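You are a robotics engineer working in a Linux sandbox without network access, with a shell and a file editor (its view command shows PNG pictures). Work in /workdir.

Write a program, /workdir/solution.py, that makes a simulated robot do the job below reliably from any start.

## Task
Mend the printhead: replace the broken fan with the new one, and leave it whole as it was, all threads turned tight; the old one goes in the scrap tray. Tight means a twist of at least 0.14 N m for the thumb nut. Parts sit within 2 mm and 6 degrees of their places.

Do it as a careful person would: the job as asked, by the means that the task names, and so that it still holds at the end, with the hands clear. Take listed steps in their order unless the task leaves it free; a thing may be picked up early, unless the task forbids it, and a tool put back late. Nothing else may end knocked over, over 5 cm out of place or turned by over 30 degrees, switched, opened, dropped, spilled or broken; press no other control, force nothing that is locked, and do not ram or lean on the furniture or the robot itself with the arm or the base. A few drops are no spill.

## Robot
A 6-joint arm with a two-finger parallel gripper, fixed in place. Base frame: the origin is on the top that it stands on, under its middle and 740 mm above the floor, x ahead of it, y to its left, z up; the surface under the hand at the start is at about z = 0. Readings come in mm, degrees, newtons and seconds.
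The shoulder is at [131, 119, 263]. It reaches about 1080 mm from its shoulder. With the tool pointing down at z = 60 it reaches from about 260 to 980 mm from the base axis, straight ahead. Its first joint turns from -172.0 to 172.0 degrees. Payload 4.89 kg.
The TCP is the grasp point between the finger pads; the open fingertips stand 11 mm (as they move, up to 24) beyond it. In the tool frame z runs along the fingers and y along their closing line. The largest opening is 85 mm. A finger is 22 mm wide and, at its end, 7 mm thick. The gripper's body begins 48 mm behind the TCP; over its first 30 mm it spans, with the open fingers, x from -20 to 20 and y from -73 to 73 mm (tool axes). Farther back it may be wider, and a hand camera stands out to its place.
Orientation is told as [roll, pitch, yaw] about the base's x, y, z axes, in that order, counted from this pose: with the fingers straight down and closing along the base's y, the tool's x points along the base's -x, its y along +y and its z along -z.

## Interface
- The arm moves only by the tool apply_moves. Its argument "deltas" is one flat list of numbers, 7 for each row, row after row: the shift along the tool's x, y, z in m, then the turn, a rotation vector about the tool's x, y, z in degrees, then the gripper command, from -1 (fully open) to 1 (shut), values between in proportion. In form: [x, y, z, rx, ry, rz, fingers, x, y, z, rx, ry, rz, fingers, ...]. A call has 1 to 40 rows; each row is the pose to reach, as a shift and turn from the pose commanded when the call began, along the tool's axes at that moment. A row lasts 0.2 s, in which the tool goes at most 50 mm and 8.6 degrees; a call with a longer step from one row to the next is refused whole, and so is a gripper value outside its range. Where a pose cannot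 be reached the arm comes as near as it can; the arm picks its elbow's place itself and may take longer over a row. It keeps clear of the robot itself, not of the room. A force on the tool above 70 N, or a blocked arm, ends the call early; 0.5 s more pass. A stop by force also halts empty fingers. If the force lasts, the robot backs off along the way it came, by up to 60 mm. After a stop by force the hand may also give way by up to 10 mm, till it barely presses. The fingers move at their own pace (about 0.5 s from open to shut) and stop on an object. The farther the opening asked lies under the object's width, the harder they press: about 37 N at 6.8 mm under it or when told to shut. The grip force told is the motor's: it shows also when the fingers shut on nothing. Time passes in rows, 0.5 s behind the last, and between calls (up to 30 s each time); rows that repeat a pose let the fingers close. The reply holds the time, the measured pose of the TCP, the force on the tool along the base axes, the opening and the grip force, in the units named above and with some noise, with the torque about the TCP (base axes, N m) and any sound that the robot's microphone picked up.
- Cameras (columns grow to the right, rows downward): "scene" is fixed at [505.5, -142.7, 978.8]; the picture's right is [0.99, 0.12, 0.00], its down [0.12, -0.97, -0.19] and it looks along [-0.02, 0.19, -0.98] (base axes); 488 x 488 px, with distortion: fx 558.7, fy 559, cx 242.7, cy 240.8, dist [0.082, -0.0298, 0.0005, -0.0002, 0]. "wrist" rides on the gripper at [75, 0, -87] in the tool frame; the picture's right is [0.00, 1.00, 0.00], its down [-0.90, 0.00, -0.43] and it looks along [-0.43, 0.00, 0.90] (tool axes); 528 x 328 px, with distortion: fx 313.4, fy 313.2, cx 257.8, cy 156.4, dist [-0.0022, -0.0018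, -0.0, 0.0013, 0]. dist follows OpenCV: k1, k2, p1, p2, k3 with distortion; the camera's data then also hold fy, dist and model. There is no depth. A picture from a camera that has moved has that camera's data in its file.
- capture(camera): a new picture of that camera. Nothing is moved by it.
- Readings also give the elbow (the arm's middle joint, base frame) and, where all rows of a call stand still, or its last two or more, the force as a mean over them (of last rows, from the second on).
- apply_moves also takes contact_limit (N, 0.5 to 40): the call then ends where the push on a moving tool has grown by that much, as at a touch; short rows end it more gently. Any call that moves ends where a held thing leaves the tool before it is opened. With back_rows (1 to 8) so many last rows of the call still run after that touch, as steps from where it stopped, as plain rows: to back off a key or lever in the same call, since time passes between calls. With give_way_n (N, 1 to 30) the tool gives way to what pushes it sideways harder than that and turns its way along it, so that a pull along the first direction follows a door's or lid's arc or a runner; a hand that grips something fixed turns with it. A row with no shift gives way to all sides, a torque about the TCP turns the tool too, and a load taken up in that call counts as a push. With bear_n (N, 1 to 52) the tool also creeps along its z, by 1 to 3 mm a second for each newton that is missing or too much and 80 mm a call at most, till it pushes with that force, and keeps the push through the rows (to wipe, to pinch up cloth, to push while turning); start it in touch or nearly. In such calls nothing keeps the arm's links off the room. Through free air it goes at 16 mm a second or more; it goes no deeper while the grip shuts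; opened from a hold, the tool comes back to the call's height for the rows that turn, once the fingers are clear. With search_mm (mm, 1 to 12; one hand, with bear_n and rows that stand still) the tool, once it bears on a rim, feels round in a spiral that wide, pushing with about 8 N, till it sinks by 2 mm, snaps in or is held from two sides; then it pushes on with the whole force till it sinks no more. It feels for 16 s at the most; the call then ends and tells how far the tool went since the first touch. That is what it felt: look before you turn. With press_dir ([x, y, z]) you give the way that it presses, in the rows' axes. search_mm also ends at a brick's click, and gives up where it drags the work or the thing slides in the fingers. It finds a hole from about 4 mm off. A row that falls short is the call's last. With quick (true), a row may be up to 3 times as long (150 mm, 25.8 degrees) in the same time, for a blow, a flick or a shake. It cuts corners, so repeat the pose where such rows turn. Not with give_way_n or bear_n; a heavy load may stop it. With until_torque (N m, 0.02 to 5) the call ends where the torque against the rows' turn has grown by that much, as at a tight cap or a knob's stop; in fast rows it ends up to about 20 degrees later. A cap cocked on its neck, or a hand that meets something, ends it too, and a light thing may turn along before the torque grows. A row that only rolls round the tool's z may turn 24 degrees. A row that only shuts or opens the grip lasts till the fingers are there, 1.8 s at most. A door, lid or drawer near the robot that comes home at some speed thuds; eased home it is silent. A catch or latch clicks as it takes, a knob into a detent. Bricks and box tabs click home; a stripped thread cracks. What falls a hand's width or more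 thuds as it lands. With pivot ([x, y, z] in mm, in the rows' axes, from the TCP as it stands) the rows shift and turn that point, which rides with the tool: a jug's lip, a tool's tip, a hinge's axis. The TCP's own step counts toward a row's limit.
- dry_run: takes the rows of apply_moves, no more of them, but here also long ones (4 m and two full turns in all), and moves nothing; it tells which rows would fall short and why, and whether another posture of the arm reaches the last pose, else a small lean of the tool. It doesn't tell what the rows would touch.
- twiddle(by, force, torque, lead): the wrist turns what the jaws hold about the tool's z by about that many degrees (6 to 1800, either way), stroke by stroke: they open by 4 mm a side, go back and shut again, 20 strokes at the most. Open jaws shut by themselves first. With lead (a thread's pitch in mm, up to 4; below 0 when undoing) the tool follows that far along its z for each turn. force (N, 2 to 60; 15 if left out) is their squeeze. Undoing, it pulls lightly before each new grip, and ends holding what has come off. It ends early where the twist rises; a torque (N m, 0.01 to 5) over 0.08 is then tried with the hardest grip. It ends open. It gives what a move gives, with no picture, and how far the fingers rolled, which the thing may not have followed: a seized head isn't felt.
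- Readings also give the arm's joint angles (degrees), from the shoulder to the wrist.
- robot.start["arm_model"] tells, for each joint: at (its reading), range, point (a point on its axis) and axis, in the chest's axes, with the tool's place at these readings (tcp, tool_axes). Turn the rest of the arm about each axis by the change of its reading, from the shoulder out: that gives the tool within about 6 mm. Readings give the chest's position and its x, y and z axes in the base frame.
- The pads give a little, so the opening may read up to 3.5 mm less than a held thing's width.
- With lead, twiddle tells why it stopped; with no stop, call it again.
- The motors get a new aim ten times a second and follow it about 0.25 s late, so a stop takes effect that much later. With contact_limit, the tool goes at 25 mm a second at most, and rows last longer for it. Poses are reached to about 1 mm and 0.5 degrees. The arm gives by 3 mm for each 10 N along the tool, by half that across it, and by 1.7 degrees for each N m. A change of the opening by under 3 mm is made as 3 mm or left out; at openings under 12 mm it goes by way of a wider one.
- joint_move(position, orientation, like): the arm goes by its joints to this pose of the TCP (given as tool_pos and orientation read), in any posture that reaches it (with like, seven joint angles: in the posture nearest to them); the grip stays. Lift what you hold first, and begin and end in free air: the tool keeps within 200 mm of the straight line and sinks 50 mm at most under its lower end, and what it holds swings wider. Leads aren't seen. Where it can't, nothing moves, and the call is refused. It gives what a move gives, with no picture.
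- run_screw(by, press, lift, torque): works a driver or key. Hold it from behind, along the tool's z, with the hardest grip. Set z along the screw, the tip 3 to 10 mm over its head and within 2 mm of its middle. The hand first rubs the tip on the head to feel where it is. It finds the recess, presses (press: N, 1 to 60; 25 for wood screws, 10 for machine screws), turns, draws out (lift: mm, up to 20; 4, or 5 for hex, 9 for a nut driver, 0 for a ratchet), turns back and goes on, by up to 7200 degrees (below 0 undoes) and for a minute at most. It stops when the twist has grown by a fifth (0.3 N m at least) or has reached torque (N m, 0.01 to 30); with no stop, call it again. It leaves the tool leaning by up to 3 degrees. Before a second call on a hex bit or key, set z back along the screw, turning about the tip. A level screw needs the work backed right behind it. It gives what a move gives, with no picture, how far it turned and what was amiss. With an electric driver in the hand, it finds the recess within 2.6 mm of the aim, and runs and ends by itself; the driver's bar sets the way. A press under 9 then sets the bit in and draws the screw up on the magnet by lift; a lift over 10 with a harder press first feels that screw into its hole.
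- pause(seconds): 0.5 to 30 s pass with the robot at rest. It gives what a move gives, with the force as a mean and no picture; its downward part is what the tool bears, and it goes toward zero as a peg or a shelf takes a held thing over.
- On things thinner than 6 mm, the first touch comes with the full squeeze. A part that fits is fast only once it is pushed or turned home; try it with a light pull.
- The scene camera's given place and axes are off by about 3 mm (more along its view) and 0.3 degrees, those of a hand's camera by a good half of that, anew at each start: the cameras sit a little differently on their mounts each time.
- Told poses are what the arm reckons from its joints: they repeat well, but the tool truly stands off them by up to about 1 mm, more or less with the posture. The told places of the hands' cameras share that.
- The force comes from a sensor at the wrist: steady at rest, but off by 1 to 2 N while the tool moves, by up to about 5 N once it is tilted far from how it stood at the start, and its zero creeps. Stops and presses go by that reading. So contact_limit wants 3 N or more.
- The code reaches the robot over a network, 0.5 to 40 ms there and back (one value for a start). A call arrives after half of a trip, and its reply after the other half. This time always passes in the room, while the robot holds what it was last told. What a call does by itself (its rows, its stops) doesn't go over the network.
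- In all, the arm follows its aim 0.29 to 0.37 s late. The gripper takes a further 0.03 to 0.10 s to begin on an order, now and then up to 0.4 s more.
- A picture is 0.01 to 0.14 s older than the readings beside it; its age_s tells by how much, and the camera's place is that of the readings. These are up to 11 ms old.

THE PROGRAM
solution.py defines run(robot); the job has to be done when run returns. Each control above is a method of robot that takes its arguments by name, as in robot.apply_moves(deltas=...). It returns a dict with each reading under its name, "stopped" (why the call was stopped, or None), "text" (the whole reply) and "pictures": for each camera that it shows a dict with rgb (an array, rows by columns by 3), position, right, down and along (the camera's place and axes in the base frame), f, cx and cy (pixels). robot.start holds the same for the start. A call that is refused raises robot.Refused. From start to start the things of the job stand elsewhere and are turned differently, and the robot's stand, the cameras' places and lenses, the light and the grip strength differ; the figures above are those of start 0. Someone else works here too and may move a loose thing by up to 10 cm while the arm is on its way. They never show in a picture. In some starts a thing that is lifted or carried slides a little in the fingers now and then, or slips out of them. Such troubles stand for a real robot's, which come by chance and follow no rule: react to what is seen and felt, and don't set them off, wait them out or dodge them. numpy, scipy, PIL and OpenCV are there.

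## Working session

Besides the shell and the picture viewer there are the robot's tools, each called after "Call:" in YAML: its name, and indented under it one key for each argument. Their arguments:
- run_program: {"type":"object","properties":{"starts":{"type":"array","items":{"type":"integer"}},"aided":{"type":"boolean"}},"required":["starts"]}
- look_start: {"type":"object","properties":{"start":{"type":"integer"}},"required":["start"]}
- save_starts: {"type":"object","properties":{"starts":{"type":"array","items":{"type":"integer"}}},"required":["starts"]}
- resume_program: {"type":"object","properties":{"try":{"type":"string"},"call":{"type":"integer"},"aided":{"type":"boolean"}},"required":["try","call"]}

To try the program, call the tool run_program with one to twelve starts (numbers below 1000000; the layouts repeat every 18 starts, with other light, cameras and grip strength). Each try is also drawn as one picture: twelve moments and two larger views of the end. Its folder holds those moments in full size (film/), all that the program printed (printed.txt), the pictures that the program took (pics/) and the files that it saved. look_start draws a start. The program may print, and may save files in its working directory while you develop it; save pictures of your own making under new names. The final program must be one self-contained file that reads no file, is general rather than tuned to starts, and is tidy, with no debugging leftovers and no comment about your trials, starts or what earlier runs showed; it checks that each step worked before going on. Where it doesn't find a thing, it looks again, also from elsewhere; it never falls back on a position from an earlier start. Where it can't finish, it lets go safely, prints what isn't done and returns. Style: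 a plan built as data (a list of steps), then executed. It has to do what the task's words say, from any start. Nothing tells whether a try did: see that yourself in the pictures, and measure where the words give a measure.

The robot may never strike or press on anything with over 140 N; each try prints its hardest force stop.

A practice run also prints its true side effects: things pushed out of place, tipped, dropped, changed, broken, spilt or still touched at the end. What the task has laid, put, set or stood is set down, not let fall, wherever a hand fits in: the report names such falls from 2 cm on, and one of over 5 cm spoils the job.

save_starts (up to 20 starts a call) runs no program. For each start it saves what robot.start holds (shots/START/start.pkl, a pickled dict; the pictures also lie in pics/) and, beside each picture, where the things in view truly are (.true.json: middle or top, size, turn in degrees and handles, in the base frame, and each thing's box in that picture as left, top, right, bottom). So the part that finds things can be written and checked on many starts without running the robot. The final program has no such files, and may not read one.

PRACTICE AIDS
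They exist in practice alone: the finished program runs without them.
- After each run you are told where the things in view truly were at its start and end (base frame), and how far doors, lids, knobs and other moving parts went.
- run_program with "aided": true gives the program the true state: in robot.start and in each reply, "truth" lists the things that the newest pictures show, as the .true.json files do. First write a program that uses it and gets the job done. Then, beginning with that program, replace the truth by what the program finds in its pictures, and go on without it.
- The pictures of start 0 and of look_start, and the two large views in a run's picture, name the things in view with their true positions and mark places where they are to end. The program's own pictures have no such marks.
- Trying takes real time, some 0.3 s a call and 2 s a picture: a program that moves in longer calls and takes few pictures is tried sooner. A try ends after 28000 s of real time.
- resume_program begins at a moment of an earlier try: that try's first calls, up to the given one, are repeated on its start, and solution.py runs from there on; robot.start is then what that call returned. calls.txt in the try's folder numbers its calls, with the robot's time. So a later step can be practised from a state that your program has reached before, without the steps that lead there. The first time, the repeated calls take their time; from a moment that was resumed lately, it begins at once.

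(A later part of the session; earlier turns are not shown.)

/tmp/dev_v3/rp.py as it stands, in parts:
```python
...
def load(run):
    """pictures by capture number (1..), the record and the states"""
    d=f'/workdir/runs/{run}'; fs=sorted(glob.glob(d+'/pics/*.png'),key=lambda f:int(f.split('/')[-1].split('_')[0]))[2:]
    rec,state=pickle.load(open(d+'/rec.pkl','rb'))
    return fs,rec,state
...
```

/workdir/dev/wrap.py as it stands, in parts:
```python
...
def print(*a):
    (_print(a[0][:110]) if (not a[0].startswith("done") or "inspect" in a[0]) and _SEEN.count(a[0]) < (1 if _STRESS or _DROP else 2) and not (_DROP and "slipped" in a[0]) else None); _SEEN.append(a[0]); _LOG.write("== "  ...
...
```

```bash
cd /workdir; grep -B3 -A8 -E "^644 " runs/031_start68/trace.txt | cut -c1-220; echo; awk '$1+0>=440 && $1+0<=500 || (f && /#|==/) {print; f=($1+0<500)}' runs/032_start68/trace.txt | cut -c1-200 | grep -v capture| head -70; cat runs/032_start68/pics/000_scene.json | head -5; python3 - <<'E'
import sys; sys.path.insert(0,'dev')
from rp import *
fs,rec,st=load('032_start68')
print([x for x in rec[445][2]['truth'] if x['name']=='leaflet'])
E
```

```text
== take the duct off: the hand met something on its way down
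   # grasp duct [-32.13 -11.69   0.   -58.63 -83.74  83.74] 14 42.00 70.77 TRUE [([524.0, 86.0, 29.0], -54.0, 53)]
643 apply [31] t922.7 [470.1, 126.7, 225.9] [-29.5, 32.4, 55.6] F[-1.1, 0.1, -0.5] Tz0.0 w28.3 f0.2 j7 -40.2  
644 apply [10] t925.3 [469.9, 133.9, 310.2] [-52.6, 41.5, 76.7] F[-0.5, 0.9, -0.4] Tz-0.19 w28.3 f0.2 j7 -91.3  
645 apply [40, 6] t933.9 [470.4, 132.7, 111.2] [-53.1, 41.5, 76.3] F[-0.6, 0.9, -0.3] Tz-0.15 w28.3 f0.1 j7 -91.8  
646 apply [12, 6] t936.3 [470.7, 133.5, 75.9] [-53.1, 41.5, 76.3] F[-0.2, 0.4, -0.5] Tz-0.15 w28.3 f0.1 j7 -91.7  stopped in row 9: the force on the tool changed by as much as was asked; th
647 apply [1] t937.1 [470.8, 133.3, 90.4] [-53.1, 41.5, 76.3] F[-0.5, 0.8, -0.3] Tz-0.17 w28.3 f0.0 j7 -91.7  
== take the duct off: the hand met something on its way down
   # grasp duct [ 21.98 -26.19   0.    85.99  31.3   31.3 ] 14 42.00 74.75 TRUE [([524.0, 86.0, 29.0], -54.0, 53)]
650 apply [35] t944.8 [517.4, 42.1, 135.6] [41.1, 43.5, -11.4] F[-1.7, 0.2, 1.4] Tz-0.17 w28.3 f0.0 j7 -13.6  
651 apply [7] t946.8 [522.0, 30.6, 103.1] [52.0, 40.6, -22.6] F[-0.8, 0.3, 1.9] Tz-0.1 w28.3 f0.0 j7 -13.8  
652 apply [11, 6] t949.6 [522.5, 31.9, 62.8] [52.0, 40.6, -22.6] F[-0.9, 0.3, 1.7] Tz-0.11 w28.3 f0.1 j7 -13.7  

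440 apply [40, 6] t780.9 [612.6, 273.2, 101.6] [-4.5, -39.0, -135.0] F[-3.1, 0.2, 0.0] Tz0.14 w36.0 f0.0 j7 159.3  
441 apply [11, 6] t782.7 [611.2, 273.4, 81.4] [-3.6, -39.1, -135.5] F[-2.9, -0.3, -0.5] Tz0.1 w36.0 f0.0 j7 159.8  stopped in row 6: the force on the tool changed by as much as was asked; th
442 apply [1] t783.5 [610.9, 273.3, 96.5] [-3.6, -39.1, -135.5] F[-2.6, 0.2, -0.8] Tz0.11 w36.0 f0.1 j7 159.8  
== stress 1 nut 2: the hand met something on its way down
   # grasp nut 2 [ -5.12 -19.1   18.28  26.11 -34.03  71.75] 22 10.04 38.60 TRUE [([559.0, 80.0, 8.0], 26.0, 0), ([581.0, 249.0, 11.0], -47.0, 90)]
445 apply [39] t792.1 [609.9, 284.1, 299.3] [-14.1, 37.5, 11.4] F[-3.1, -0.4, -0.7] Tz0.08 w36.0 f0.2 j7 5.8  
446 apply [7] t794.1 [607.4, 285.9, 304.1] [-17.7, 47.6, 28.5] F[-3.2, 0.3, -0.8] Tz0.23 w36.0 f0.0 j7 -3.7  
447 apply [40, 6] t801.5 [607.8, 285.1, 144.6] [-17.6, 47.6, 28.6] F[-3.5, 0.1, -0.7] Tz0.22 w36.0 f0.0 j7 -3.8  stopped in row 35: the force on the tool changed by as much as was asked; t
448 apply [1] t802.3 [607.8, 285.2, 160.0] [-17.7, 47.6, 28.5] F[-3.2, 0.2, -1.1] Tz0.22 w36.0 f0.0 j7 -3.8  
== stress 1 nut 2: the hand met something on its way down
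   # grasp nut 2 [  5.12 -19.1   18.28  36.46 -27.98 100.17] 22 10.04 38.62 TRUE [([559.0, 80.0, 8.0], 26.0, 0), ([581.0, 249.0, 11.0], -47.0, 90)]
   # push nut 2 [552.15 256.25  25.97   0.     0.   -15.  ] [610.11 240.72  25.97   0.     0.   -15.  ] 55.49 TRUE [([559.0, 80.0, 8.0], 26.0, 0), ([581.0, 249.0, 11.0], -47.0, 90)]
451 apply [2] t803.9 [608.0, 285.4, 160.2] [-17.7, 47.6, 28.5] F[-3.1, 0.5, -0.7] Tz0.24 w0.0 f33.8 j7 -3.8  
453 apply [23] t809.1 [552.2, 255.6, 221.6] [-0.2, 0.0, -14.9] F[0.1, -0.5, 0.0] Tz-0.01 w0.0 f33.6 j7 28.5  
454 apply [40, 6] t817.7 [552.7, 256.8, 35.8] [-0.2, 0.0, -14.9] F[-0.2, -0.3, -0.3] Tz-0.03 w0.0 f33.3 j7 28.6  stopped in row 40: the force on the tool changed by as much as was asked; t
455 apply [1] t818.5 [552.7, 256.9, 51.2] [-0.2, 0.0, -14.9] F[-0.1, -0.1, -0.1] Tz-0.03 w0.0 f33.2 j7 28.6  
== stress 1 nut 2: the hand met something on its way down
   # grasp nut 2 [  5.12 -19.1   18.28  36.46 -27.98 100.17] 22 10.04 38.62 TRUE [([559.0, 80.0, 8.0], 26.0, 0), ([581.0, 249.0, 11.0], -47.0, 90)]
457 apply [2] t820.0 [552.5, 256.7, 50.9] [0.3, 0.1, -14.9] F[-0.4, -0.4, 0.1] Tz-0.04 w36.0 f0.0 j7 28.4  
459 apply [26] t825.9 [622.8, 270.6, 277.0] [26.2, 46.1, 61.9] F[-4.1, 0.1, -0.4] Tz0.2 w36.0 f0.0 j7 -29.9  
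460 apply [40, 6] t834.5 [622.5, 269.7, 76.9] [27.0, 46.2, 62.4] F[-3.5, 0.7, -0.1] Tz0.21 w36.0 f0.1 j7 -30.1  
461 apply [7, 6] t836.5 [625.9, 270.1, 56.9] [25.9, 45.2, 62.1] F[-4.0, 0.2, 0.0] Tz0.18 w36.0 f0.2 j7 -30.6  
   # confirm nut 2 [581.34 248.76  10.88] yaw -41.8 tilt 90.3 merit 0.86 TRUE [([559.0, 80.0, 8.0], 26.0, 0), ([581.0, 249.0, 11.0], -47.0, 90)]
463 apply [11, 7] t838.5 [616.7, 267.0, 50.1] [27.0, 44.9, 63.4] F[-3.7, 0.6, 0.0] Tz0.21 w36.0 f0.1 j7 -31.5  stopped in row 7: the arm was blocked (hand on something outside); the comm
464 apply [2] t839.5 [625.9, 269.8, 55.8] [26.1, 45.2, 62.2] F[-3.7, 0.1, -0.5] Tz0.15 w36.0 f0.0 j7 -30.7  
== stress 1 nut 2: the fingers did not get hold of the nut 2
465 apply [2] t841.0 [625.9, 269.8, 55.8] [26.1, 45.2, 62.2] F[-4.0, 0.1, -0.8] Tz0.17 w85.2 f0.1 j7 -30.7  
468 apply [30] t847.6 [580.9, 249.1, 230.9] [0.0, 0.3, 132.0] F[-0.1, -0.1, 0.5] Tz0.01 w85.2 f0.1 j7 -119.8  
472 apply [21] t852.6 [581.3, 248.9, 229.6] [0.1, 0.1, 12.2] F[-0.2, 0.1, 0.2] Tz-0.01 w85.2 f0.0 j7 -0.1  
476 apply [21] t857.6 [581.4, 249.0, 230.7] [-0.1, 0.0, -107.8] F[-0.2, -0.3, -0.2] Tz-0.01 w85.2 f0.0 j7 119.9  
480 apply [6] t859.6 [580.3, 249.1, 223.5] [-0.1, 0.0, -107.8] F[-0.3, -0.1, 0.3] Tz-0.01 w85.2 f0.0 j7 119.9  
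484 apply [21] t864.5 [581.1, 249.0, 213.3] [0.1, 0.0, 11.7] F[-0.2, -0.4, 0.6] Tz-0.01 w85.2 f0.0 j7 0.4  
488 apply [21] t869.5 [579.9, 249.2, 231.9] [-0.1, 0.2, 132.3] F[-0.7, -0.2, 0.0] Tz-0.05 w85.2 f0.0 j7 -120.0  
   # identify nut 2 [580.73 248.61  10.76] yaw 44.8 tilt 90.1 merit 0.87 TRUE [([559.0, 80.0, 8.0], 26.0, 0), ([581.0, 249.0, 11.0], -47.0, 90)]
   # grasp nut 2 [ -0.   -18.8    2.5   69.28 -69.28  69.28] 22 14.00 41.73 TRUE [([559.0, 80.0, 8.0], 26.0, 0), ([581.0, 249.0, 11.0], -47.0, 90)]
   # push nut 2 [559.42 269.63  25.97   0.     0.    45.  ] [601.85 227.21  25.97   0.     0.    45.  ] 55.49 TRUE [([559.0, 80.0, 8.0], 26.0, 0), ([581.0, 249.0, 11.0], -47.0, 90)]
492 apply [2] t873.1 [579.9, 249.2, 231.9] [-0.1, 0.2, 132.3] F[-0.4, -0.4, 0.0] Tz-0.05 w0.0 f34.2 j7 -120.0  
494 apply [16] t877.0 [559.8, 270.1, 241.9] [-0.3, 0.2, 45.4] F[0.0, -0.7, 0.1] Tz-0.03 w0.0 f33.7 j7 -30.5  
495 apply [40, 6] t885.6 [558.2, 270.4, 45.9] [0.1, -0.2, 44.9] F[-0.7, -0.5, 0.8] Tz-0.02 w0.0 f33.6 j7 -30.2  
496 apply [6, 6] t886.7 [559.2, 270.0, 42.2] [0.1, -0.2, 44.9] F[-0.4, -0.1, 0.3] Tz-0.02 w0.0 f34.0 j7 -30.3  stopped in row 3: the force on the tool changed by as much as was asked; th
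497 apply [1] t887.5 [559.5, 270.1, 57.7] [0.0, -0.2, 44.9] F[-0.4, 0.2, 0.4] Tz-0.04 w0.0 f33.5 j7 -30.2  
== stress 1 nut 2: the hand met something on its way down
   # grasp nut 2 [ -0.   -18.8    2.5   69.28 -69.28  69.28] 22 14.00 41.73 TRUE [([559.0, 80.0, 8.0], 26.0, 0), ([581.0, 249.0, 11.0], -47.0, 90)]
499 apply [2] t889.0 [559.9, 270.0, 57.8] [0.5, 0.1, 44.9] F[-0.2, -0.6, 0.2] Tz-0.04 w36.0 f0.1 j7 -30.4  
   # confirm nut 2 [580.62 248.89  10.91] yaw -43.9 tilt 89.7 merit 0.82 TRUE [([559.0, 80.0, 8.0], 26.0, 0), ([581.0, 249.0, 11.0], -47.0, 90)]
   # held nut 2 [580.24 249.11  10.97] yaw -43.7 tilt 90.2 merit 0.75 [ -2.4    0.32 -18.66 -69.51  69.63 -69.18] TRUE [([559.0, 80.0, 8.0], 26.0, 0), ([580.0, 250.0, 11.0], -47.0, 90)]
   # spot [592.02   9.52  29.55] 6.76
   # held nut 2 [589.52   8.88  20.6 ] yaw -76.5 tilt 90.5 merit 0.76 [ -2.57  -0.27 -18.69 -69.71  69.91 -69.08] TRUE [([559.0, 80.0, 8.0], 26.0, 0), ([590.0, 10.0, 21.0], -77.0, 90)]
   # confirm nut 2 [589.19  12.04  10.9 ] yaw -79.6 tilt 89.9 merit 0.72 TRUE [([559.0, 80.0, 8.0], 26.0, 0), ([589.0, 13.0, 11.0], -77.0, 90)]
   # grasp nut 2 [ -0.   -15.94  21.5   31.3  -31.3   85.99] 22 9.38 10.21 TRUE [([559.0, 80.0, 8.0], 26.0, 0), ([589.0, 13.0, 11.0], -77.0, 90)]
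   # confirm nut 2 [589.34  12.11  11.07] yaw -80.6 tilt 91.2 merit 0.88 TRUE [([559.0, 80.0, 8.0], 26.0, 0), ([589.0, 13.0, 11.0], -77.0, 90)]
   # held nut 2 [588.91  12.63  10.62] yaw -81.2 tilt 90.9 merit 0.77 [ -1.78   0.21 -26.85 -31.18  31.24 -86.03] TRUE [([559.0, 80.0, 8.0], 26.0, 0), ([589.0, 13.0, 11.0], -77.0, 90)]
   # spot [594.2   -3.87  29.21] 1.76
   # held nut 2 [609.77  -0.85  17.43] yaw -79.3 tilt 0.5 merit 0.87 [ -2.24  -0.26 -27.09 -31.    30.7  -86.04] TRUE [([559.0, 80.0, 8.0], 26.0, 0), ([609.0, 0.0, 18.0], -71.0, 1)]
   # confirm nut 2 [608.09  -1.54   7.43] yaw -74.1 tilt 0.0 merit 0.84 TRUE [([559.0, 80.0, 8.0], 26.0, 0), ([610.0, 0.0, 8.0], -71.0, 0)]
   # grasp new fan [  0.    0.   16.3  -0.   -0.  -90. ] 50 0.42 0.47 TRUE [([530.0, -29.0, 8.0], -150.0, 0)]
   # confirm new fan [529.7  -29.64   7.59] yaw 29.9 tilt 0.0 merit 0.99 TRUE [([530.0, -29.0, 8.0], -150.0, 0)]
   # held new fan [529.17 -29.91   7.55] yaw 29.6 tilt 0.1 merit 0.92 [ -0.41  -0.55 -15.75   0.2    0.31  90.04] TRUE [([529.0, -29.0, 8.0], -150.0, 0)]
   # identify new fan [710.85  52.95  23.39] yaw 90.0 tilt 31.8 merit 0.85 TRUE [([711.0, 54.0, 24.0], 0.0, 32)]
   # grasp new fan [ -0.    -4.22  23.93   7.85   7.85 -89.75] 50 9.23 10.74 TRUE [([711.0, 54.0, 24.0], 0.0, 32)]
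   # confirm new fan [710.93  53.6   23.77] yaw 90.1 tilt 31.5 merit 0.91 TRUE [([711.0, 54.0, 24.0], 0.0, 32)]
   # held new fan [711.35  53.63  23.34] yaw 89.7 tilt 31.4 merit 0.80 [  0.57   0.44 -24.8   -7.52  -7.77  89.59] TRUE [([712.0, 54.0, 23.0], 0.0, 31)]
   # spot [543.35 -31.27  32.02] 3.33
   # held new fan [539.82 -32.13  17.56] yaw 87.1 tilt 0.3 merit 0.82 [  0.69  -0.6  -25.07  -7.23  -7.74  89.77] TRUE [([540.0, -31.0, 18.0], -3.0, 0)]
   # confirm new fan [540.12 -31.21   7.54] yaw 86.9 tilt 0.0 merit 0.85 TRUE [([540.0, -30.0, 8.0], -3.0, 0)]
   # grasp duct [ 0.    0.   15.92  0.    0.    0.  ] 54 0.46 0.51 TRUE [([459.0, -105.0, 7.0], -30.0, 0)]
   # confirm duct [ 449.98 -101.29    7.02] yaw -30.4 tilt 0.1 merit 0.95 TRUE [([459.0, -105.0, 7.0], -30.0, 0)]
   # held duct [ 450.16 -101.98    7.14] yaw -30.2 tilt 0.1 merit 0.95 [  0.09  -0.6  -15.66  -0.08   0.35  -0.23] TRUE [([459.0, -106.0, 7.0], -30.0, 0)]
   # identify duct [525.11  87.01  25.82] yaw -80.5 tilt 52.6 merit 0.89 TRUE [([527.0, 78.0, 26.0], -81.0, 53)]
   # grasp duct [ 26.19 -21.98   0.    83.72  39.04  39.04] 14 21.67 50.38 TRUE [([527.0, 78.0, 26.0], -81.0, 53)]
{"position": [1148.2, -113.2, 713.0], "right": [0.1931, 0.9812, 0.0], "down": [0.6524, -0.1284, -0.7469], "along": [-0.7329, 0.1443, -0.6649], "f": 500.2, "cx": 242.7, "cy": 240.8, "fy": 500.5, "dist": [0.082, -0.0298, 0.0005, -0.0002, 0], "model": "radial", "age_s": 0.096}[{'name': 'leaflet', 'centre': [455.0, 328.0, 133.0], 'size': [420.0, 193.0, 265.0], 'yaw': 20.0, 'tilt': 0, 'foot_top_z': [0.0, 265.0]}]
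```

View /workdir/runs/032_start68/map.png

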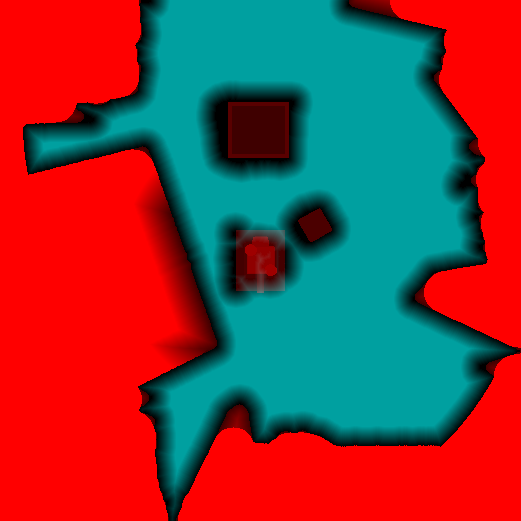

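```bash
cd /workdir; grep -B3 -A3 -E "^929 " runs/032_start79/trace.txt | cut -c1-200; echo; awk '/stress 7 drop guard: the part slipped/{f=1} f' runs/032_start75/trace.txt | cut -c1-200 | grep -E "#|==|TOSS" | head -40;  grep -c dry runs/032_start75/trace.txt; awk '/dry/{n++} /#|==/{if(n>40)print n, $0; n=0}' runs/032_start75/trace.txt | cut -c1-150
```

```text
925 apply [2] t1379.8 [673.0, -425.2, 134.2] [-0.1, 0.1, -165.0] F[0.5, 0.5, -0.2] Tz0.0 w0.0 f32.8 j7 119.8  
927 apply [23] t1385.0 [630.3, -412.5, 65.8] [0.1, 0.1, -45.4] F[0.5, 0.7, 0.2] Tz0.02 w0.0 f32.4 j7 -1.5  
928 apply [11, 6] t1387.9 [630.7, -412.7, 27.8] [0.1, 0.1, -44.9] F[-0.6, 0.8, 4.6] Tz0.04 w0.0 f30.0 j7 -2.0  
929 apply [15, 10] t1390.7 [656.1, -437.9, 27.7] [-0.1, -0.3, -44.9] F[1.5, -0.9, 2.2] Tz-0.01 w0.0 f29.7 j7 -1.8  stopped in row 11: the force on the tool changed by as much as was asked; t
930 apply [2] t1391.7 [653.0, -434.5, 27.9] [-0.2, -0.5, -44.9] F[1.7, -2.1, 6.0] Tz-0.01 w0.0 f29.8 j7 -1.8  
931 apply [7, 10] t1394.8 [651.5, -432.8, 84.6] [-0.1, -0.3, -44.8] F[0.6, 0.3, -0.6] Tz-0.01 w0.0 f32.4 j7 -1.9  
== stress 5 guard: the guard had to be pushed clear

== stress 7 drop guard: the part slipped out of the fingers
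   # identify guard [ 37.71 909.69  25.59] yaw -127.4 tilt 89.9 merit 0.89 TRUE [([38.0, 909.0, 25.0], -37.0, 90)]
   # grasp guard [23.3  0.   0.   0.  90.   0. ] 50 14.00 14.00 TRUE [([38.0, 909.0, 25.0], -37.0, 90)]
   # confirm guard [ 37.63 910.14  25.17] yaw 52.6 tilt 90.1 merit 0.94 TRUE [([38.0, 909.0, 25.0], -37.0, 90)]
   # held guard [ 25.7  894.29  27.69] yaw -129.0 tilt 133.1 merit 0.80 [  19.86    0.39  -21.38    1.26 -133.16   -0.7 ] TRUE [([37.0, 910.0, 25.0], 58.0, 90)]
   # spot [ 29.4  740.26  54.25] 5.53
   # held guard [ 26.95 740.89  12.67] yaw -157.6 tilt 91.1 merit 0.94 [  36.33    0.11  -36.06    1.72 -134.09   -0.8 ] TRUE [([44.0, 747.0, 46.0], 24.0, 47)]
   # spot [ 80.83 719.72  76.23] 3.67
   # held guard [ 80.42 719.91  29.64] yaw -158.5 tilt 89.3 merit 0.97 [  39.12    0.93  -39.87    1.76 -133.14   -1.04] TRUE [([96.0, 726.0, 68.0], 23.0, 46)]
   # spot [250.61 639.67  80.92] 3.31
   # held guard [249.39 640.47  25.75] yaw 170.4 tilt 90.1 merit 0.96 [  45.43    1.1   -46.3     2.54 -133.12   -1.41] TRUE [([267.0, 638.0, 73.0], -7.0, 47)]
   # spot [300.66 668.78  89.92] 0.97
   # held guard [299.41 672.3   37.53] yaw 170.2 tilt 90.0 merit 0.95 [  43.7    -0.33  -44.75    2.13 -133.03   -1.14] TRUE [([316.0, 667.0, 82.0], -8.0, 47)]
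   # confirm guard [297.14 663.9   10.6 ] yaw -22.0 tilt 91.1 merit 0.30 TRUE [([279.0, 676.0, 5.0], -31.0, 0)]
== stress 7 drop guard: the guard is not where it was
   # identify guard [278.25 676.48   4.82] yaw 148.6 tilt 0.0 merit 0.89 TRUE [([279.0, 676.0, 5.0], -31.0, 0)]
   # grasp guard [  0.    0.   19.3   0.    0.  180. ] 50 0.73 0.86 TRUE [([279.0, 676.0, 5.0], -31.0, 0)]
   # push guard [300.31 714.7   26.07   0.     0.    60.  ] [270.31 662.74  26.07   0.     0.    60.  ] 0.77 TRUE [([279.0, 676.0, 5.0], -31.0, 0)]
== stress 7 drop guard: the guard had to be pushed clear
   # identify guard [252.85 631.34   5.16] yaw 113.3 tilt 179.7 merit 0.91 TRUE [([254.0, 631.0, 5.0], -30.0, 0)]
   # grasp guard [  0.    0.   19.3   0.    0.  180. ] 50 0.73 0.86 TRUE [([254.0, 631.0, 5.0], -30.0, 0)]
   # confirm guard [252.66 631.42   4.76] yaw -29.8 tilt 0.0 merit 0.98 TRUE [([254.0, 631.0, 5.0], -30.0, 0)]
   # held guard [252.92 631.03   4.86] yaw -29.6 tilt 0.2 merit 0.99 [ -0.7    0.13 -19.74  -0.14  -0.96 179.91] TRUE [([254.0, 631.0, 5.0], -29.0, 0)]
TOSSED guard
   # identify guard [252.87 923.12   5.18] yaw 148.1 tilt 0.0 merit 0.82 TRUE [([253.0, 923.0, 5.0], -32.0, 180)]
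   # grasp old fan [  0.    0.   16.3   0.    0.  180. ] 50 0.42 1.26 TRUE [([180.0, 790.0, 54.0], -90.0, 0)]
   # confirm old fan [179.07 789.9   54.42] yaw -89.9 tilt 0.2 merit 0.80 TRUE [([180.0, 790.0, 54.0], -90.0, 0)]
   # held old fan [178.98 789.84  54.08] yaw -90.2 tilt 0.3 merit 0.72 [  0.21   0.68 -17.42  -0.33  -0.43 179.84] TRUE [([180.0, 790.0, 54.0], -90.0, 0)]
   # held old fan [107.17 581.72  45.56] yaw -72.7 tilt 0.2 merit 0.89 [  0.62   0.79 -17.63  -0.08  -0.37 179.81] TRUE [([108.0, 581.0, 45.0], -72.0, 0)]
   # confirm tray [106.36 581.94  14.52] yaw -162.5 tilt 0.1 merit 0.79 TRUE [([108.0, 581.0, 15.0], 18.0, 0)]
   # confirm old fan [106.13 582.14  12.32] yaw -72.7 tilt 0.2 merit 0.92 TRUE [([107.0, 582.0, 12.0], -73.0, 0)]
== done: put the broken fan in the scrap tray
   # grasp new fan [  0.    0.   16.3   0.    0.  180. ] 50 0.42 0.54 TRUE [([20.0, 830.0, 8.0], -10.0, 0)]
   # confirm new fan [ 19.6  830.66   7.72] yaw -99.9 tilt 0.0 merit 0.87 TRUE [([20.0, 830.0, 8.0], -10.0, 0)]
   # held new fan [ 18.79 831.19   7.55] yaw -100.4 tilt 0.6 merit 0.81 [  0.19   0.88 -16.65  -0.73   0.35 179.77] TRUE [([19.0, 830.0, 8.0], -10.0, 0)]
   # held new fan [179.27 790.73 106.01] yaw -90.3 tilt 0.4 merit 0.75 [  0.15   0.78 -16.69  -0.79   0.33 179.78] TRUE [([180.0, 790.0, 106.0], 0.0, 1)]
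   # held new fan [179.   790.83 101.43] yaw -90.3 tilt 0.3 merit 0.75 [  0.56   0.97 -16.76  -0.84   0.18 179.83] TRUE [([180.0, 790.0, 102.0], 0.0, 1)]
   # held new fan [179.73 790.19 102.06] yaw -90.4 tilt 0.4 merit 0.76 [  0.12   0.72 -16.54  -0.83   0.3  179.75] TRUE [([180.0, 790.0, 102.0], 0.0, 0)]
   # held new fan [179.71 790.88  53.55] yaw -90.3 tilt 0.6 merit 0.69 [  0.35   0.83 -16.46  -0.83   0.36 179.8 ] TRUE [([180.0, 790.0, 54.0], 0.0, 0)]
   # threading -0.03 [-0.4   0.26 -0.03  0.03  0.63 -0.08] [ 0.3 -1.9  5.4]
2255
60    # grasp guard [ -0.    -7.29  20.02  15.69 -15.69  89.  ] 50 8.74 36.79 TRUE [([253.0, 923.0, 5.0], -32.0, 180)]
48    # push guard [224.86 888.47  26.07   0.     0.    30.  ] [276.82 918.47  26.07   0.     0.    30.  ] 3.80 TRUE [([253.0, 923.0, 5.0], -32.0, 180
62    # grasp guard [ -0.    -7.29  20.02  15.69 -15.69  89.  ] 50 8.74 36.79 TRUE [([267.0, 944.0, 5.0], -22.0, 180)]
50    # push guard [237.56 880.61  26.07   0.     0.    60.  ] [267.56 932.57  26.07   0.     0.    60.  ] 1.99 TRUE [([267.0, 944.0, 5.0], -22.0, 180
62    # grasp guard [ -0.    -7.29  20.02  15.69 -15.69  89.  ] 50 8.74 36.79 TRUE [([267.0, 944.0, 5.0], -22.0, 180)]
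58    # push guard [223.96 889.06  26.07   0.     0.    60.  ] [253.96 941.02  26.07   0.     0.    60.  ] 1.99 TRUE [([267.0, 944.0, 5.0], -22.0, 180
62    # grasp guard [ -0.    -7.29  20.02  15.69 -15.69  89.  ] 50 8.74 36.79 TRUE [([267.0, 944.0, 5.0], -22.0, 180)]
58    # push guard [236.87 881.16  26.07   0.     0.    90.  ] [236.87 941.16  26.07   0.     0.    90.  ] 3.08 TRUE [([267.0, 944.0, 5.0], -22.0, 180
62    # grasp guard [ -0.    -7.29  20.02  15.69 -15.69  89.  ] 50 8.74 36.79 TRUE [([267.0, 944.0, 5.0], -22.0, 180)]
58    # push guard [207.38 900.27  26.07   0.     0.    45.  ] [249.81 942.69  26.07   0.     0.    45.  ] 2.49 TRUE [([267.0, 944.0, 5.0], -22.0, 180
62    # grasp guard [ -0.    -7.29  20.02  15.69 -15.69  89.  ] 50 8.74 36.79 TRUE [([267.0, 944.0, 5.0], -22.0, 180)]
58    # push guard [268.87 871.69  26.07   0.     0.    90.  ] [268.87 931.69  26.07   0.     0.    90.  ] 2.49 TRUE [([267.0, 944.0, 5.0], -22.0, 180
62    # grasp guard [ -0.    -7.29  20.02  15.69 -15.69  89.  ] 50 8.74 36.79 TRUE [([268.0, 945.0, 5.0], -21.0, 180)]
58    # push guard [217.19 893.32  26.07   0.     0.   150.  ] [247.19 945.28  26.07   0.     0.   150.  ] 3.28 TRUE [([268.0, 945.0, 5.0], -21.0, 180
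62    # grasp guard [ -0.    -7.29  20.02  15.69 -15.69  89.  ] 50 8.74 36.79 TRUE [([268.0, 945.0, 5.0], -21.0, 180)]
58    # push guard [236.87 881.16  26.07   0.     0.    -0.  ] [236.87 941.16  26.07   0.     0.    -0.  ] 3.80 TRUE [([268.0, 945.0, 5.0], -21.0, 180
62    # grasp guard [ -0.    -7.29  20.02  15.69 -15.69  89.  ] 50 8.74 36.79 TRUE [([268.0, 945.0, 5.0], -21.0, 180)]
58    # push guard [200.04 911.1   26.07   0.     0.   120.  ] [252.   941.1   26.07   0.     0.   120.  ] 2.49 TRUE [([268.0, 945.0, 5.0], -21.0, 180
62    # grasp guard [ -0.    -7.29  20.02  15.69 -15.69  89.  ] 50 8.74 36.79 TRUE [([268.0, 945.0, 5.0], -21.0, 180)]
58    # push guard [230.74 884.8   26.07   0.     0.   150.  ] [260.74 936.76  26.07   0.     0.   150.  ] 2.28 TRUE [([268.0, 945.0, 5.0], -21.0, 180
62    # grasp guard [ -0.    -7.29  20.02  15.69 -15.69  89.  ] 50 8.74 36.79 TRUE [([268.0, 945.0, 5.0], -21.0, 180)]
58    # push guard [268.87 871.69  26.07   0.     0.    -0.  ] [268.87 931.69  26.07   0.     0.    -0.  ] 2.49 TRUE [([268.0, 945.0, 5.0], -21.0, 180
62    # grasp guard [ -0.    -7.29  20.02  15.69 -15.69  89.  ] 50 8.74 36.79 TRUE [([268.0, 945.0, 5.0], -21.0, 180)]
58    # push guard [214.48 896.27  26.07   0.     0.   105.  ] [272.44 911.8   26.07   0.     0.   105.  ] 3.80 TRUE [([268.0, 945.0, 5.0], -21.0, 180
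62    # grasp guard [ -0.    -7.29  20.02  15.69 -15.69  89.  ] 50 8.74 36.79 TRUE [([268.0, 945.0, 5.0], -21.0, 180)]
62    # push guard [282.67 887.44  26.07   0.     0.   150.  ] [230.71 917.44  26.07   0.     0.   150.  ] 1.77 TRUE [([268.0, 945.0, 5.0], -21.0, 180
62    # grasp guard [ -0.    -7.29  20.02  15.69 -15.69  89.  ] 50 8.74 36.79 TRUE [([268.0, 945.0, 5.0], -21.0, 180)]
54    # push guard [286.93 894.22  26.07   0.     0.    60.  ] [234.97 924.22  26.07   0.     0.    60.  ] 1.27 TRUE [([268.0, 945.0, 5.0], -21.0, 180
62    # grasp guard [ -0.    -7.29  20.02  15.69 -15.69  89.  ] 50 8.74 36.79 TRUE [([268.0, 945.0, 5.0], -21.0, 180)]
62    # push guard [264.89 870.3   26.07   0.     0.   120.  ] [234.89 922.26  26.07   0.     0.   120.  ] 2.49 TRUE [([268.0, 945.0, 5.0], -21.0, 180
62    # grasp guard [ -0.    -7.29  20.02  15.69 -15.69  89.  ] 50 8.74 36.79 TRUE [([268.0, 945.0, 5.0], -21.0, 180)]
62    # push guard [ 264.89  870.3    26.07   -0.     -0.   -150.  ] [ 234.89  922.26   26.07   -0.     -0.   -150.  ] 1.77 TRUE [([268.0, 945.0, 5.0]
63    # grasp guard [ -0.    -7.29  20.02  15.69 -15.69  89.  ] 50 8.74 36.79 TRUE [([268.0, 945.0, 5.0], -21.0, 180)]
66    # push guard [236.87 881.16  26.07   0.     0.    90.  ] [236.87 941.16  26.07   0.     0.    90.  ] 7.08 TRUE [([268.0, 945.0, 5.0], -21.0, 180
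62    # grasp guard [ -0.    -7.29  20.02  15.69 -15.69  89.  ] 50 8.74 36.79 TRUE [([268.0, 945.0, 5.0], -21.0, 180)]
66    # push guard [201.44 907.12  26.07   0.     0.    90.  ] [261.44 907.12  26.07   0.     0.    90.  ] 1.77 TRUE [([268.0, 945.0, 5.0], -21.0, 180
```

```bash
cd /workdir; awk '/done: fit the duct/{f=1} f' runs/032_start75/trace.txt | cut -c1-260 | awk '/dry/{n++; if(n<3)print; next} {n=0; print}' | head -40; awk '/done: fit the duct/{f=1} f' runs/032_start75/trace.txt | grep -E "==|#" | cut -c1-150 | tail -42 | head -22
```

```text
== done: fit the duct
966 dry would fall short: row 9, 10, 11, 12, 13, 14, 15 (row 9: joint 3 at its end (1 is at the shoulder); short by 5.0 mm and 1.0 degrees; no clear
967 dry would fall short: row 10, 11, 12, 13, 14, 15, 16 (row 10: joint 3 at its end (1 is at the shoulder); short by 5.0 mm and 1.0 degrees; no cle
   # grasp guard [ -0.    -7.29  20.02  15.69 -15.69  89.  ] 50 8.74 36.79 TRUE [([253.0, 923.0, 5.0], -32.0, 180)]
1027 dry would fall short: row 7, 8, 9, 10, 11, 12, 13, 14, 15, 16 (row 7: joint 3 at its end (1 is at the shoulder); short by 14.0 mm and 0.0 degree
1028 dry would fall short: row 8, 9, 10, 11, 12, 13, 14, 15, 16, 17 (row 8: joint 3 at its end (1 is at the shoulder); short by 14.0 mm and 0.0 degre
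   # push guard [224.86 888.47  26.07   0.     0.    30.  ] [276.82 918.47  26.07   0.     0.    30.  ] 3.80 TRUE [([253.0, 923.0, 5.0], -32.0, 180)]
1076 apply [2] t1456.3 [180.4, 790.0, 124.3] [-0.1, 0.3, 90.0] F[0.9, 0.0, 0.1] Tz0.0 w0.0 f25.3 j7 -18.3  
1078 apply [15] t1460.0 [225.4, 888.5, 66.6] [-0.1, -0.1, 30.0] F[0.7, -0.3, 0.2] Tz0.01 w0.0 f25.0 j7 41.0  
1079 apply [11, 6] t1462.9 [225.5, 888.6, 25.9] [-0.1, -0.1, 30.0] F[0.6, 0.0, 0.1] Tz0.01 w0.0 f24.4 j7 41.0  
1080 apply [15, 10] t1465.8 [259.0, 906.7, 26.1] [0.2, -0.4, 30.0] F[0.3, 0.0, 0.3] Tz0.02 w0.0 f25.0 j7 39.3  
== fit the guard: the arm fell short of a pose
1081 dry would fall short: row 4, 5, 6, 7, 8, 9, 10, 11, 12, 13, 14, 15, 16, 17, 18, 19, 20, 21, 22, 23, 24, 25, 26 (row 4: joint 3 at its end (1 is 
1082 dry would fall short: row 4, 5, 6, 7, 8, 9, 10, 11, 12, 13, 14, 15, 16, 17, 18, 19, 20, 21, 22, 23, 24, 25, 26, 27 (row 4: joint 3 at its end (1
   # grasp guard [ -0.    -7.29  20.02  15.69 -15.69  89.  ] 50 8.74 36.79 TRUE [([267.0, 944.0, 5.0], -22.0, 180)]
1144 dry would fall short: row 4, 5, 6, 7, 8, 9, 10, 11, 12, 13, 14, 15, 16, 17, 18, 19, 20, 21, 22, 23 (row 4: joint 3 at its end (1 is at the shoul
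1145 dry would fall short: row 4, 5, 6, 7, 8, 9, 10, 11, 12, 13, 14, 15, 16, 17, 18, 19, 20, 21, 22, 23, 24, 25 (row 4: joint 3 at its end (1 is at t
   # push guard [237.56 880.61  26.07   0.     0.    60.  ] [267.56 932.57  26.07   0.     0.    60.  ] 1.99 TRUE [([267.0, 944.0, 5.0], -22.0, 180)]
1195 dry would fall short: row 4, 5, 6 (row 4: joint 3 at its end (1 is at the shoulder); short by 11.0 mm and 0.0 degrees; another posture of the ar
1196 dry would fall short: row 4, 5, 6, 7 (row 4: joint 3 at its end (1 is at the shoulder); short by 11.0 mm and 0.0 degrees; another posture of the
1198 apply [10] t1471.6 [237.4, 880.2, 66.0] [0.1, -0.1, 59.7] F[1.0, 0.2, -0.1] Tz0.0 w0.0 f24.6 j7 10.3  
1199 apply [10, 6] t1474.3 [237.6, 880.7, 26.6] [0.1, -0.1, 60.2] F[0.9, -0.1, 0.4] Tz0.0 w0.0 f24.8 j7 9.8  
1200 apply [15, 10] t1477.0 [252.9, 906.8, 26.1] [0.2, -0.1, 60.2] F[0.7, -0.2, 0.3] Tz0.0 w0.0 f24.6 j7 9.4  
== fit the guard: the arm fell short of a pose
1201 dry would fall short: row 4, 5, 6, 7, 8, 9, 10, 11, 12, 13, 14, 15, 16, 17, 18, 19, 20, 21, 22, 23 (row 4: joint 3 at its end (1 is at the shoul
1202 dry would fall short: row 4, 5, 6, 7, 8, 9, 10, 11, 12, 13, 14, 15, 16, 17, 18, 19, 20, 21, 22, 23 (row 4: joint 3 at its end (1 is at the shoul
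   # grasp guard [ -0.    -7.29  20.02  15.69 -15.69  89.  ] 50 8.74 36.79 TRUE [([267.0, 944.0, 5.0], -22.0, 180)]
1264 dry would fall short: row 4, 5, 6, 7, 8, 9, 10, 11, 12, 13, 14, 15, 16, 17, 18, 19 (row 4: joint 3 at its end (1 is at the shoulder); short by 1
1265 dry would fall short: row 4, 5, 6, 7, 8, 9, 10, 11, 12, 13, 14, 15, 16, 17, 18, 19, 20, 21 (row 4: joint 3 at its end (1 is at the shoulder); sh
   # push guard [223.96 889.06  26.07   0.     0.    60.  ] [253.96 941.02  26.07   0.     0.    60.  ] 1.99 TRUE [([267.0, 944.0, 5.0], -22.0, 180)]
1323 dry would fall short: row 4, 5, 6 (row 4: joint 3 at its end (1 is at the shoulder); short by 11.0 mm and 0.0 degrees; another posture of the ar
1324 dry would fall short: row 4, 5, 6, 7 (row 4: joint 3 at its end (1 is at the shoulder); short by 11.0 mm and 0.0 degrees; another posture of the
1326 apply [8] t1482.5 [224.4, 889.4, 65.6] [-0.3, 0.0, 59.7] F[1.0, 0.3, 0.1] Tz0.01 w0.0 f24.8 j7 11.4  
1327 apply [10, 6] t1485.2 [224.4, 889.1, 26.0] [0.2, 0.1, 60.2] F[1.0, -0.1, 0.2] Tz0.03 w0.0 f25.3 j7 10.8  
1328 apply [15, 10] t1487.5 [236.9, 911.2, 26.1] [0.1, -0.4, 60.2] F[0.8, -0.1, 0.3] Tz0.01 w0.0 f24.9 j7 10.5  
== fit the guard: the arm fell short of a pose
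1329 dry would fall short: row 4, 5, 6, 7, 8, 9, 10, 11, 12, 13, 14, 15, 16, 17, 18, 19, 20, 21, 22, 23 (row 4: joint 3 at its end (1 is at the shoul
1330 dry would fall short: row 4, 5, 6, 7, 8, 9, 10, 11, 12, 13, 14, 15, 16, 17, 18, 19, 20, 21, 22, 23, 24 (row 4: joint 3 at its end (1 is at the s
   # grasp guard [ -0.    -7.29  20.02  15.69 -15.69  89.  ] 50 8.74 36.79 TRUE [([267.0, 944.0, 5.0], -22.0, 180)]
1392 dry would fall short: row 4, 5, 6, 7, 8, 9, 10, 11, 12, 13, 14, 15, 16, 17, 18, 19 (row 4: joint 3 at its end (1 is at the shoulder); short by 1
   # confirm guard [267.1  945.58   4.79] yaw -21.1 tilt 0.1 merit 0.77 TRUE [([268.0, 945.0, 5.0], -21.0, 180)]
   # held guard [265.84 946.27   5.13] yaw -21.4 tilt 0.2 merit 0.80 [  0.61   1.08 -18.97  -7.97   7.57 -90.04] TRUE [([266.0, 946.0, 5.0], -21.0, 18
   # spot [299.14 826.48  23.16] 1.95
   # held guard [299.92 830.18  14.32] yaw -21.3 tilt 0.2 merit 0.85 [ -0.01   1.21 -18.98  -8.     7.66 -89.99] TRUE [([301.0, 830.0, 14.0], -21.0, 1
   # confirm guard [300.19 830.26   4.71] yaw -21.2 tilt 0.0 merit 0.86 TRUE []
   # grasp guard [  0.    0.   19.3   0.    0.  180. ] 50 0.73 1.42 TRUE []
   # confirm guard [300.07 830.09   4.75] yaw -21.2 tilt 0.0 merit 0.98 TRUE []
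   # held guard [299.94 829.55   5.01] yaw -21.3 tilt 0.1 merit 0.99 [  0.07   0.16 -18.79  -0.27  -0.19 179.81] TRUE [([300.0, 829.0, 5.0], -21.0, 18
   # held guard [179.3  789.47  97.75] yaw -90.0 tilt 0.9 merit 0.96 [ -0.33   0.6  -23.75  -1.41  -0.1  179.88] TRUE [([180.0, 789.0, 98.0], -90.0, 1
   # held guard [178.87 790.45  98.73] yaw -90.1 tilt 0.4 merit 0.93 [ -0.26   1.01 -23.38  -1.29   0.01 179.84] TRUE [([180.0, 790.0, 98.0], -90.0, 1
   # held guard [179.62 790.66  98.33] yaw -90.5 tilt 0.3 merit 0.92 [ -0.44   1.01 -23.47  -1.23  -0.05 179.86] TRUE [([180.0, 790.0, 98.0], -90.0, 1
   # held guard [179.45 790.72  79.77] yaw -90.5 tilt 0.4 merit 0.86 [ -0.74   0.94 -23.54  -1.37  -0.39 179.89] TRUE [([180.0, 790.0, 80.0], -90.0, 1
   # threading 0.19 [-0.23  0.    0.19 -0.25  0.27 -0.28] [ 0.5 -2.2  6.5]
   # confirm guard [179.69 790.72  80.16] yaw -90.4 tilt 0.2 merit 0.95 TRUE [([180.0, 790.0, 80.0], -90.0, 180)]
== done: fit the guard
   # grasp nut 1 [  0.    0.   21.3   0.    0.  120. ] 22 0.00 0.00 TRUE [([30.0, 671.0, 8.0], -95.0, 0), ([90.0, 801.0, 8.0], 148.0, 0)]
   # confirm nut 1 [ 29.3  671.51   7.63] yaw -31.5 tilt 0.0 merit 0.92 TRUE [([30.0, 671.0, 8.0], -95.0, 0), ([90.0, 801.0, 8.0], 148.0, 0)]
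   # held nut 1 [ 28.19 671.96   7.57] yaw -31.5 tilt 0.3 merit 0.87 [   0.03    0.94  -21.13    0.28   -0.1  -120.01] TRUE [([29.0, 671.0, 8.0], -96.
   # held nut 1 [201.02 770.03 106.87] yaw 14.6 tilt 0.4 merit 0.88 [  -0.07    0.5   -19.53    0.6    -0.15 -120.01] TRUE [([202.0, 770.0, 106.0], -5
   # held nut 1 [199.98 770.2  101.73] yaw 15.0 tilt 0.2 merit 0.95 [  -0.06    0.15  -19.57    0.68   -0.16 -120.01] TRUE [([200.0, 770.0, 101.0], -5
   # held nut 1 [199.24 770.61  96.46] yaw 15.0 tilt 0.5 merit 0.89 [   0.3     0.42  -20.63    0.83   -0.3  -120.01] TRUE [([200.0, 770.0, 96.0], -50
   # nut on tip 5.96 0.24 [ 0.5 -0.3  0.8]
```

```bash
cd /workdir; ls shots | head -3; python3 - <<'E'
import pickle,glob,numpy as np
s=pickle.load(open(sorted(glob.glob('shots/*/start.pkl'))[0],'rb')); a=s['arm_model']
for k,v in a.items(): print(k,v)
print(s['chest position'],s['tool_pos'])
E
```

```text
0
1
10
at [-30.96, -10.24, 0.0, 123.03, 112.74, 89.69, -30.95]
range [[-170.0, 170.0], [-95.0, 112.0], [0.0, 0.0], [2.0, 164.0], [-66.0, 273.0], [-170.0, 170.0], [-175.0, 175.0]]
point [[60.0, 0.0, 0.0], [131.0, 118.3, 0.0], [131.0, 118.3, 0.0], [-1.2, 44.9, 418.3], [308.7, -141.0, 266.5], [374.0, -32.1, 266.5], [460.0, -83.1, 166.4]]
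axis [[0.0, 0.0, 1.0], [0.5144, 0.8576, 0.0], [0.0, 0.0, 0.0], [0.5144, 0.8576, 0.0], [-0.5144, -0.8576, 0.0], [-0.8576, 0.5144, 0.0008], [0.0021, 0.0051, -1.0]]
slides [False, False, False, False, False, False, False]
tcp [460.3, -82.3, 24.3]
tool_axes [[-1.0, 0.0002, -0.0021], [0.0001, 1.0, 0.0051], [0.0021, 0.0051, -1.0]]
[0.0, 0.1, 263.0] [460.3, -82.4, 287.3]
```

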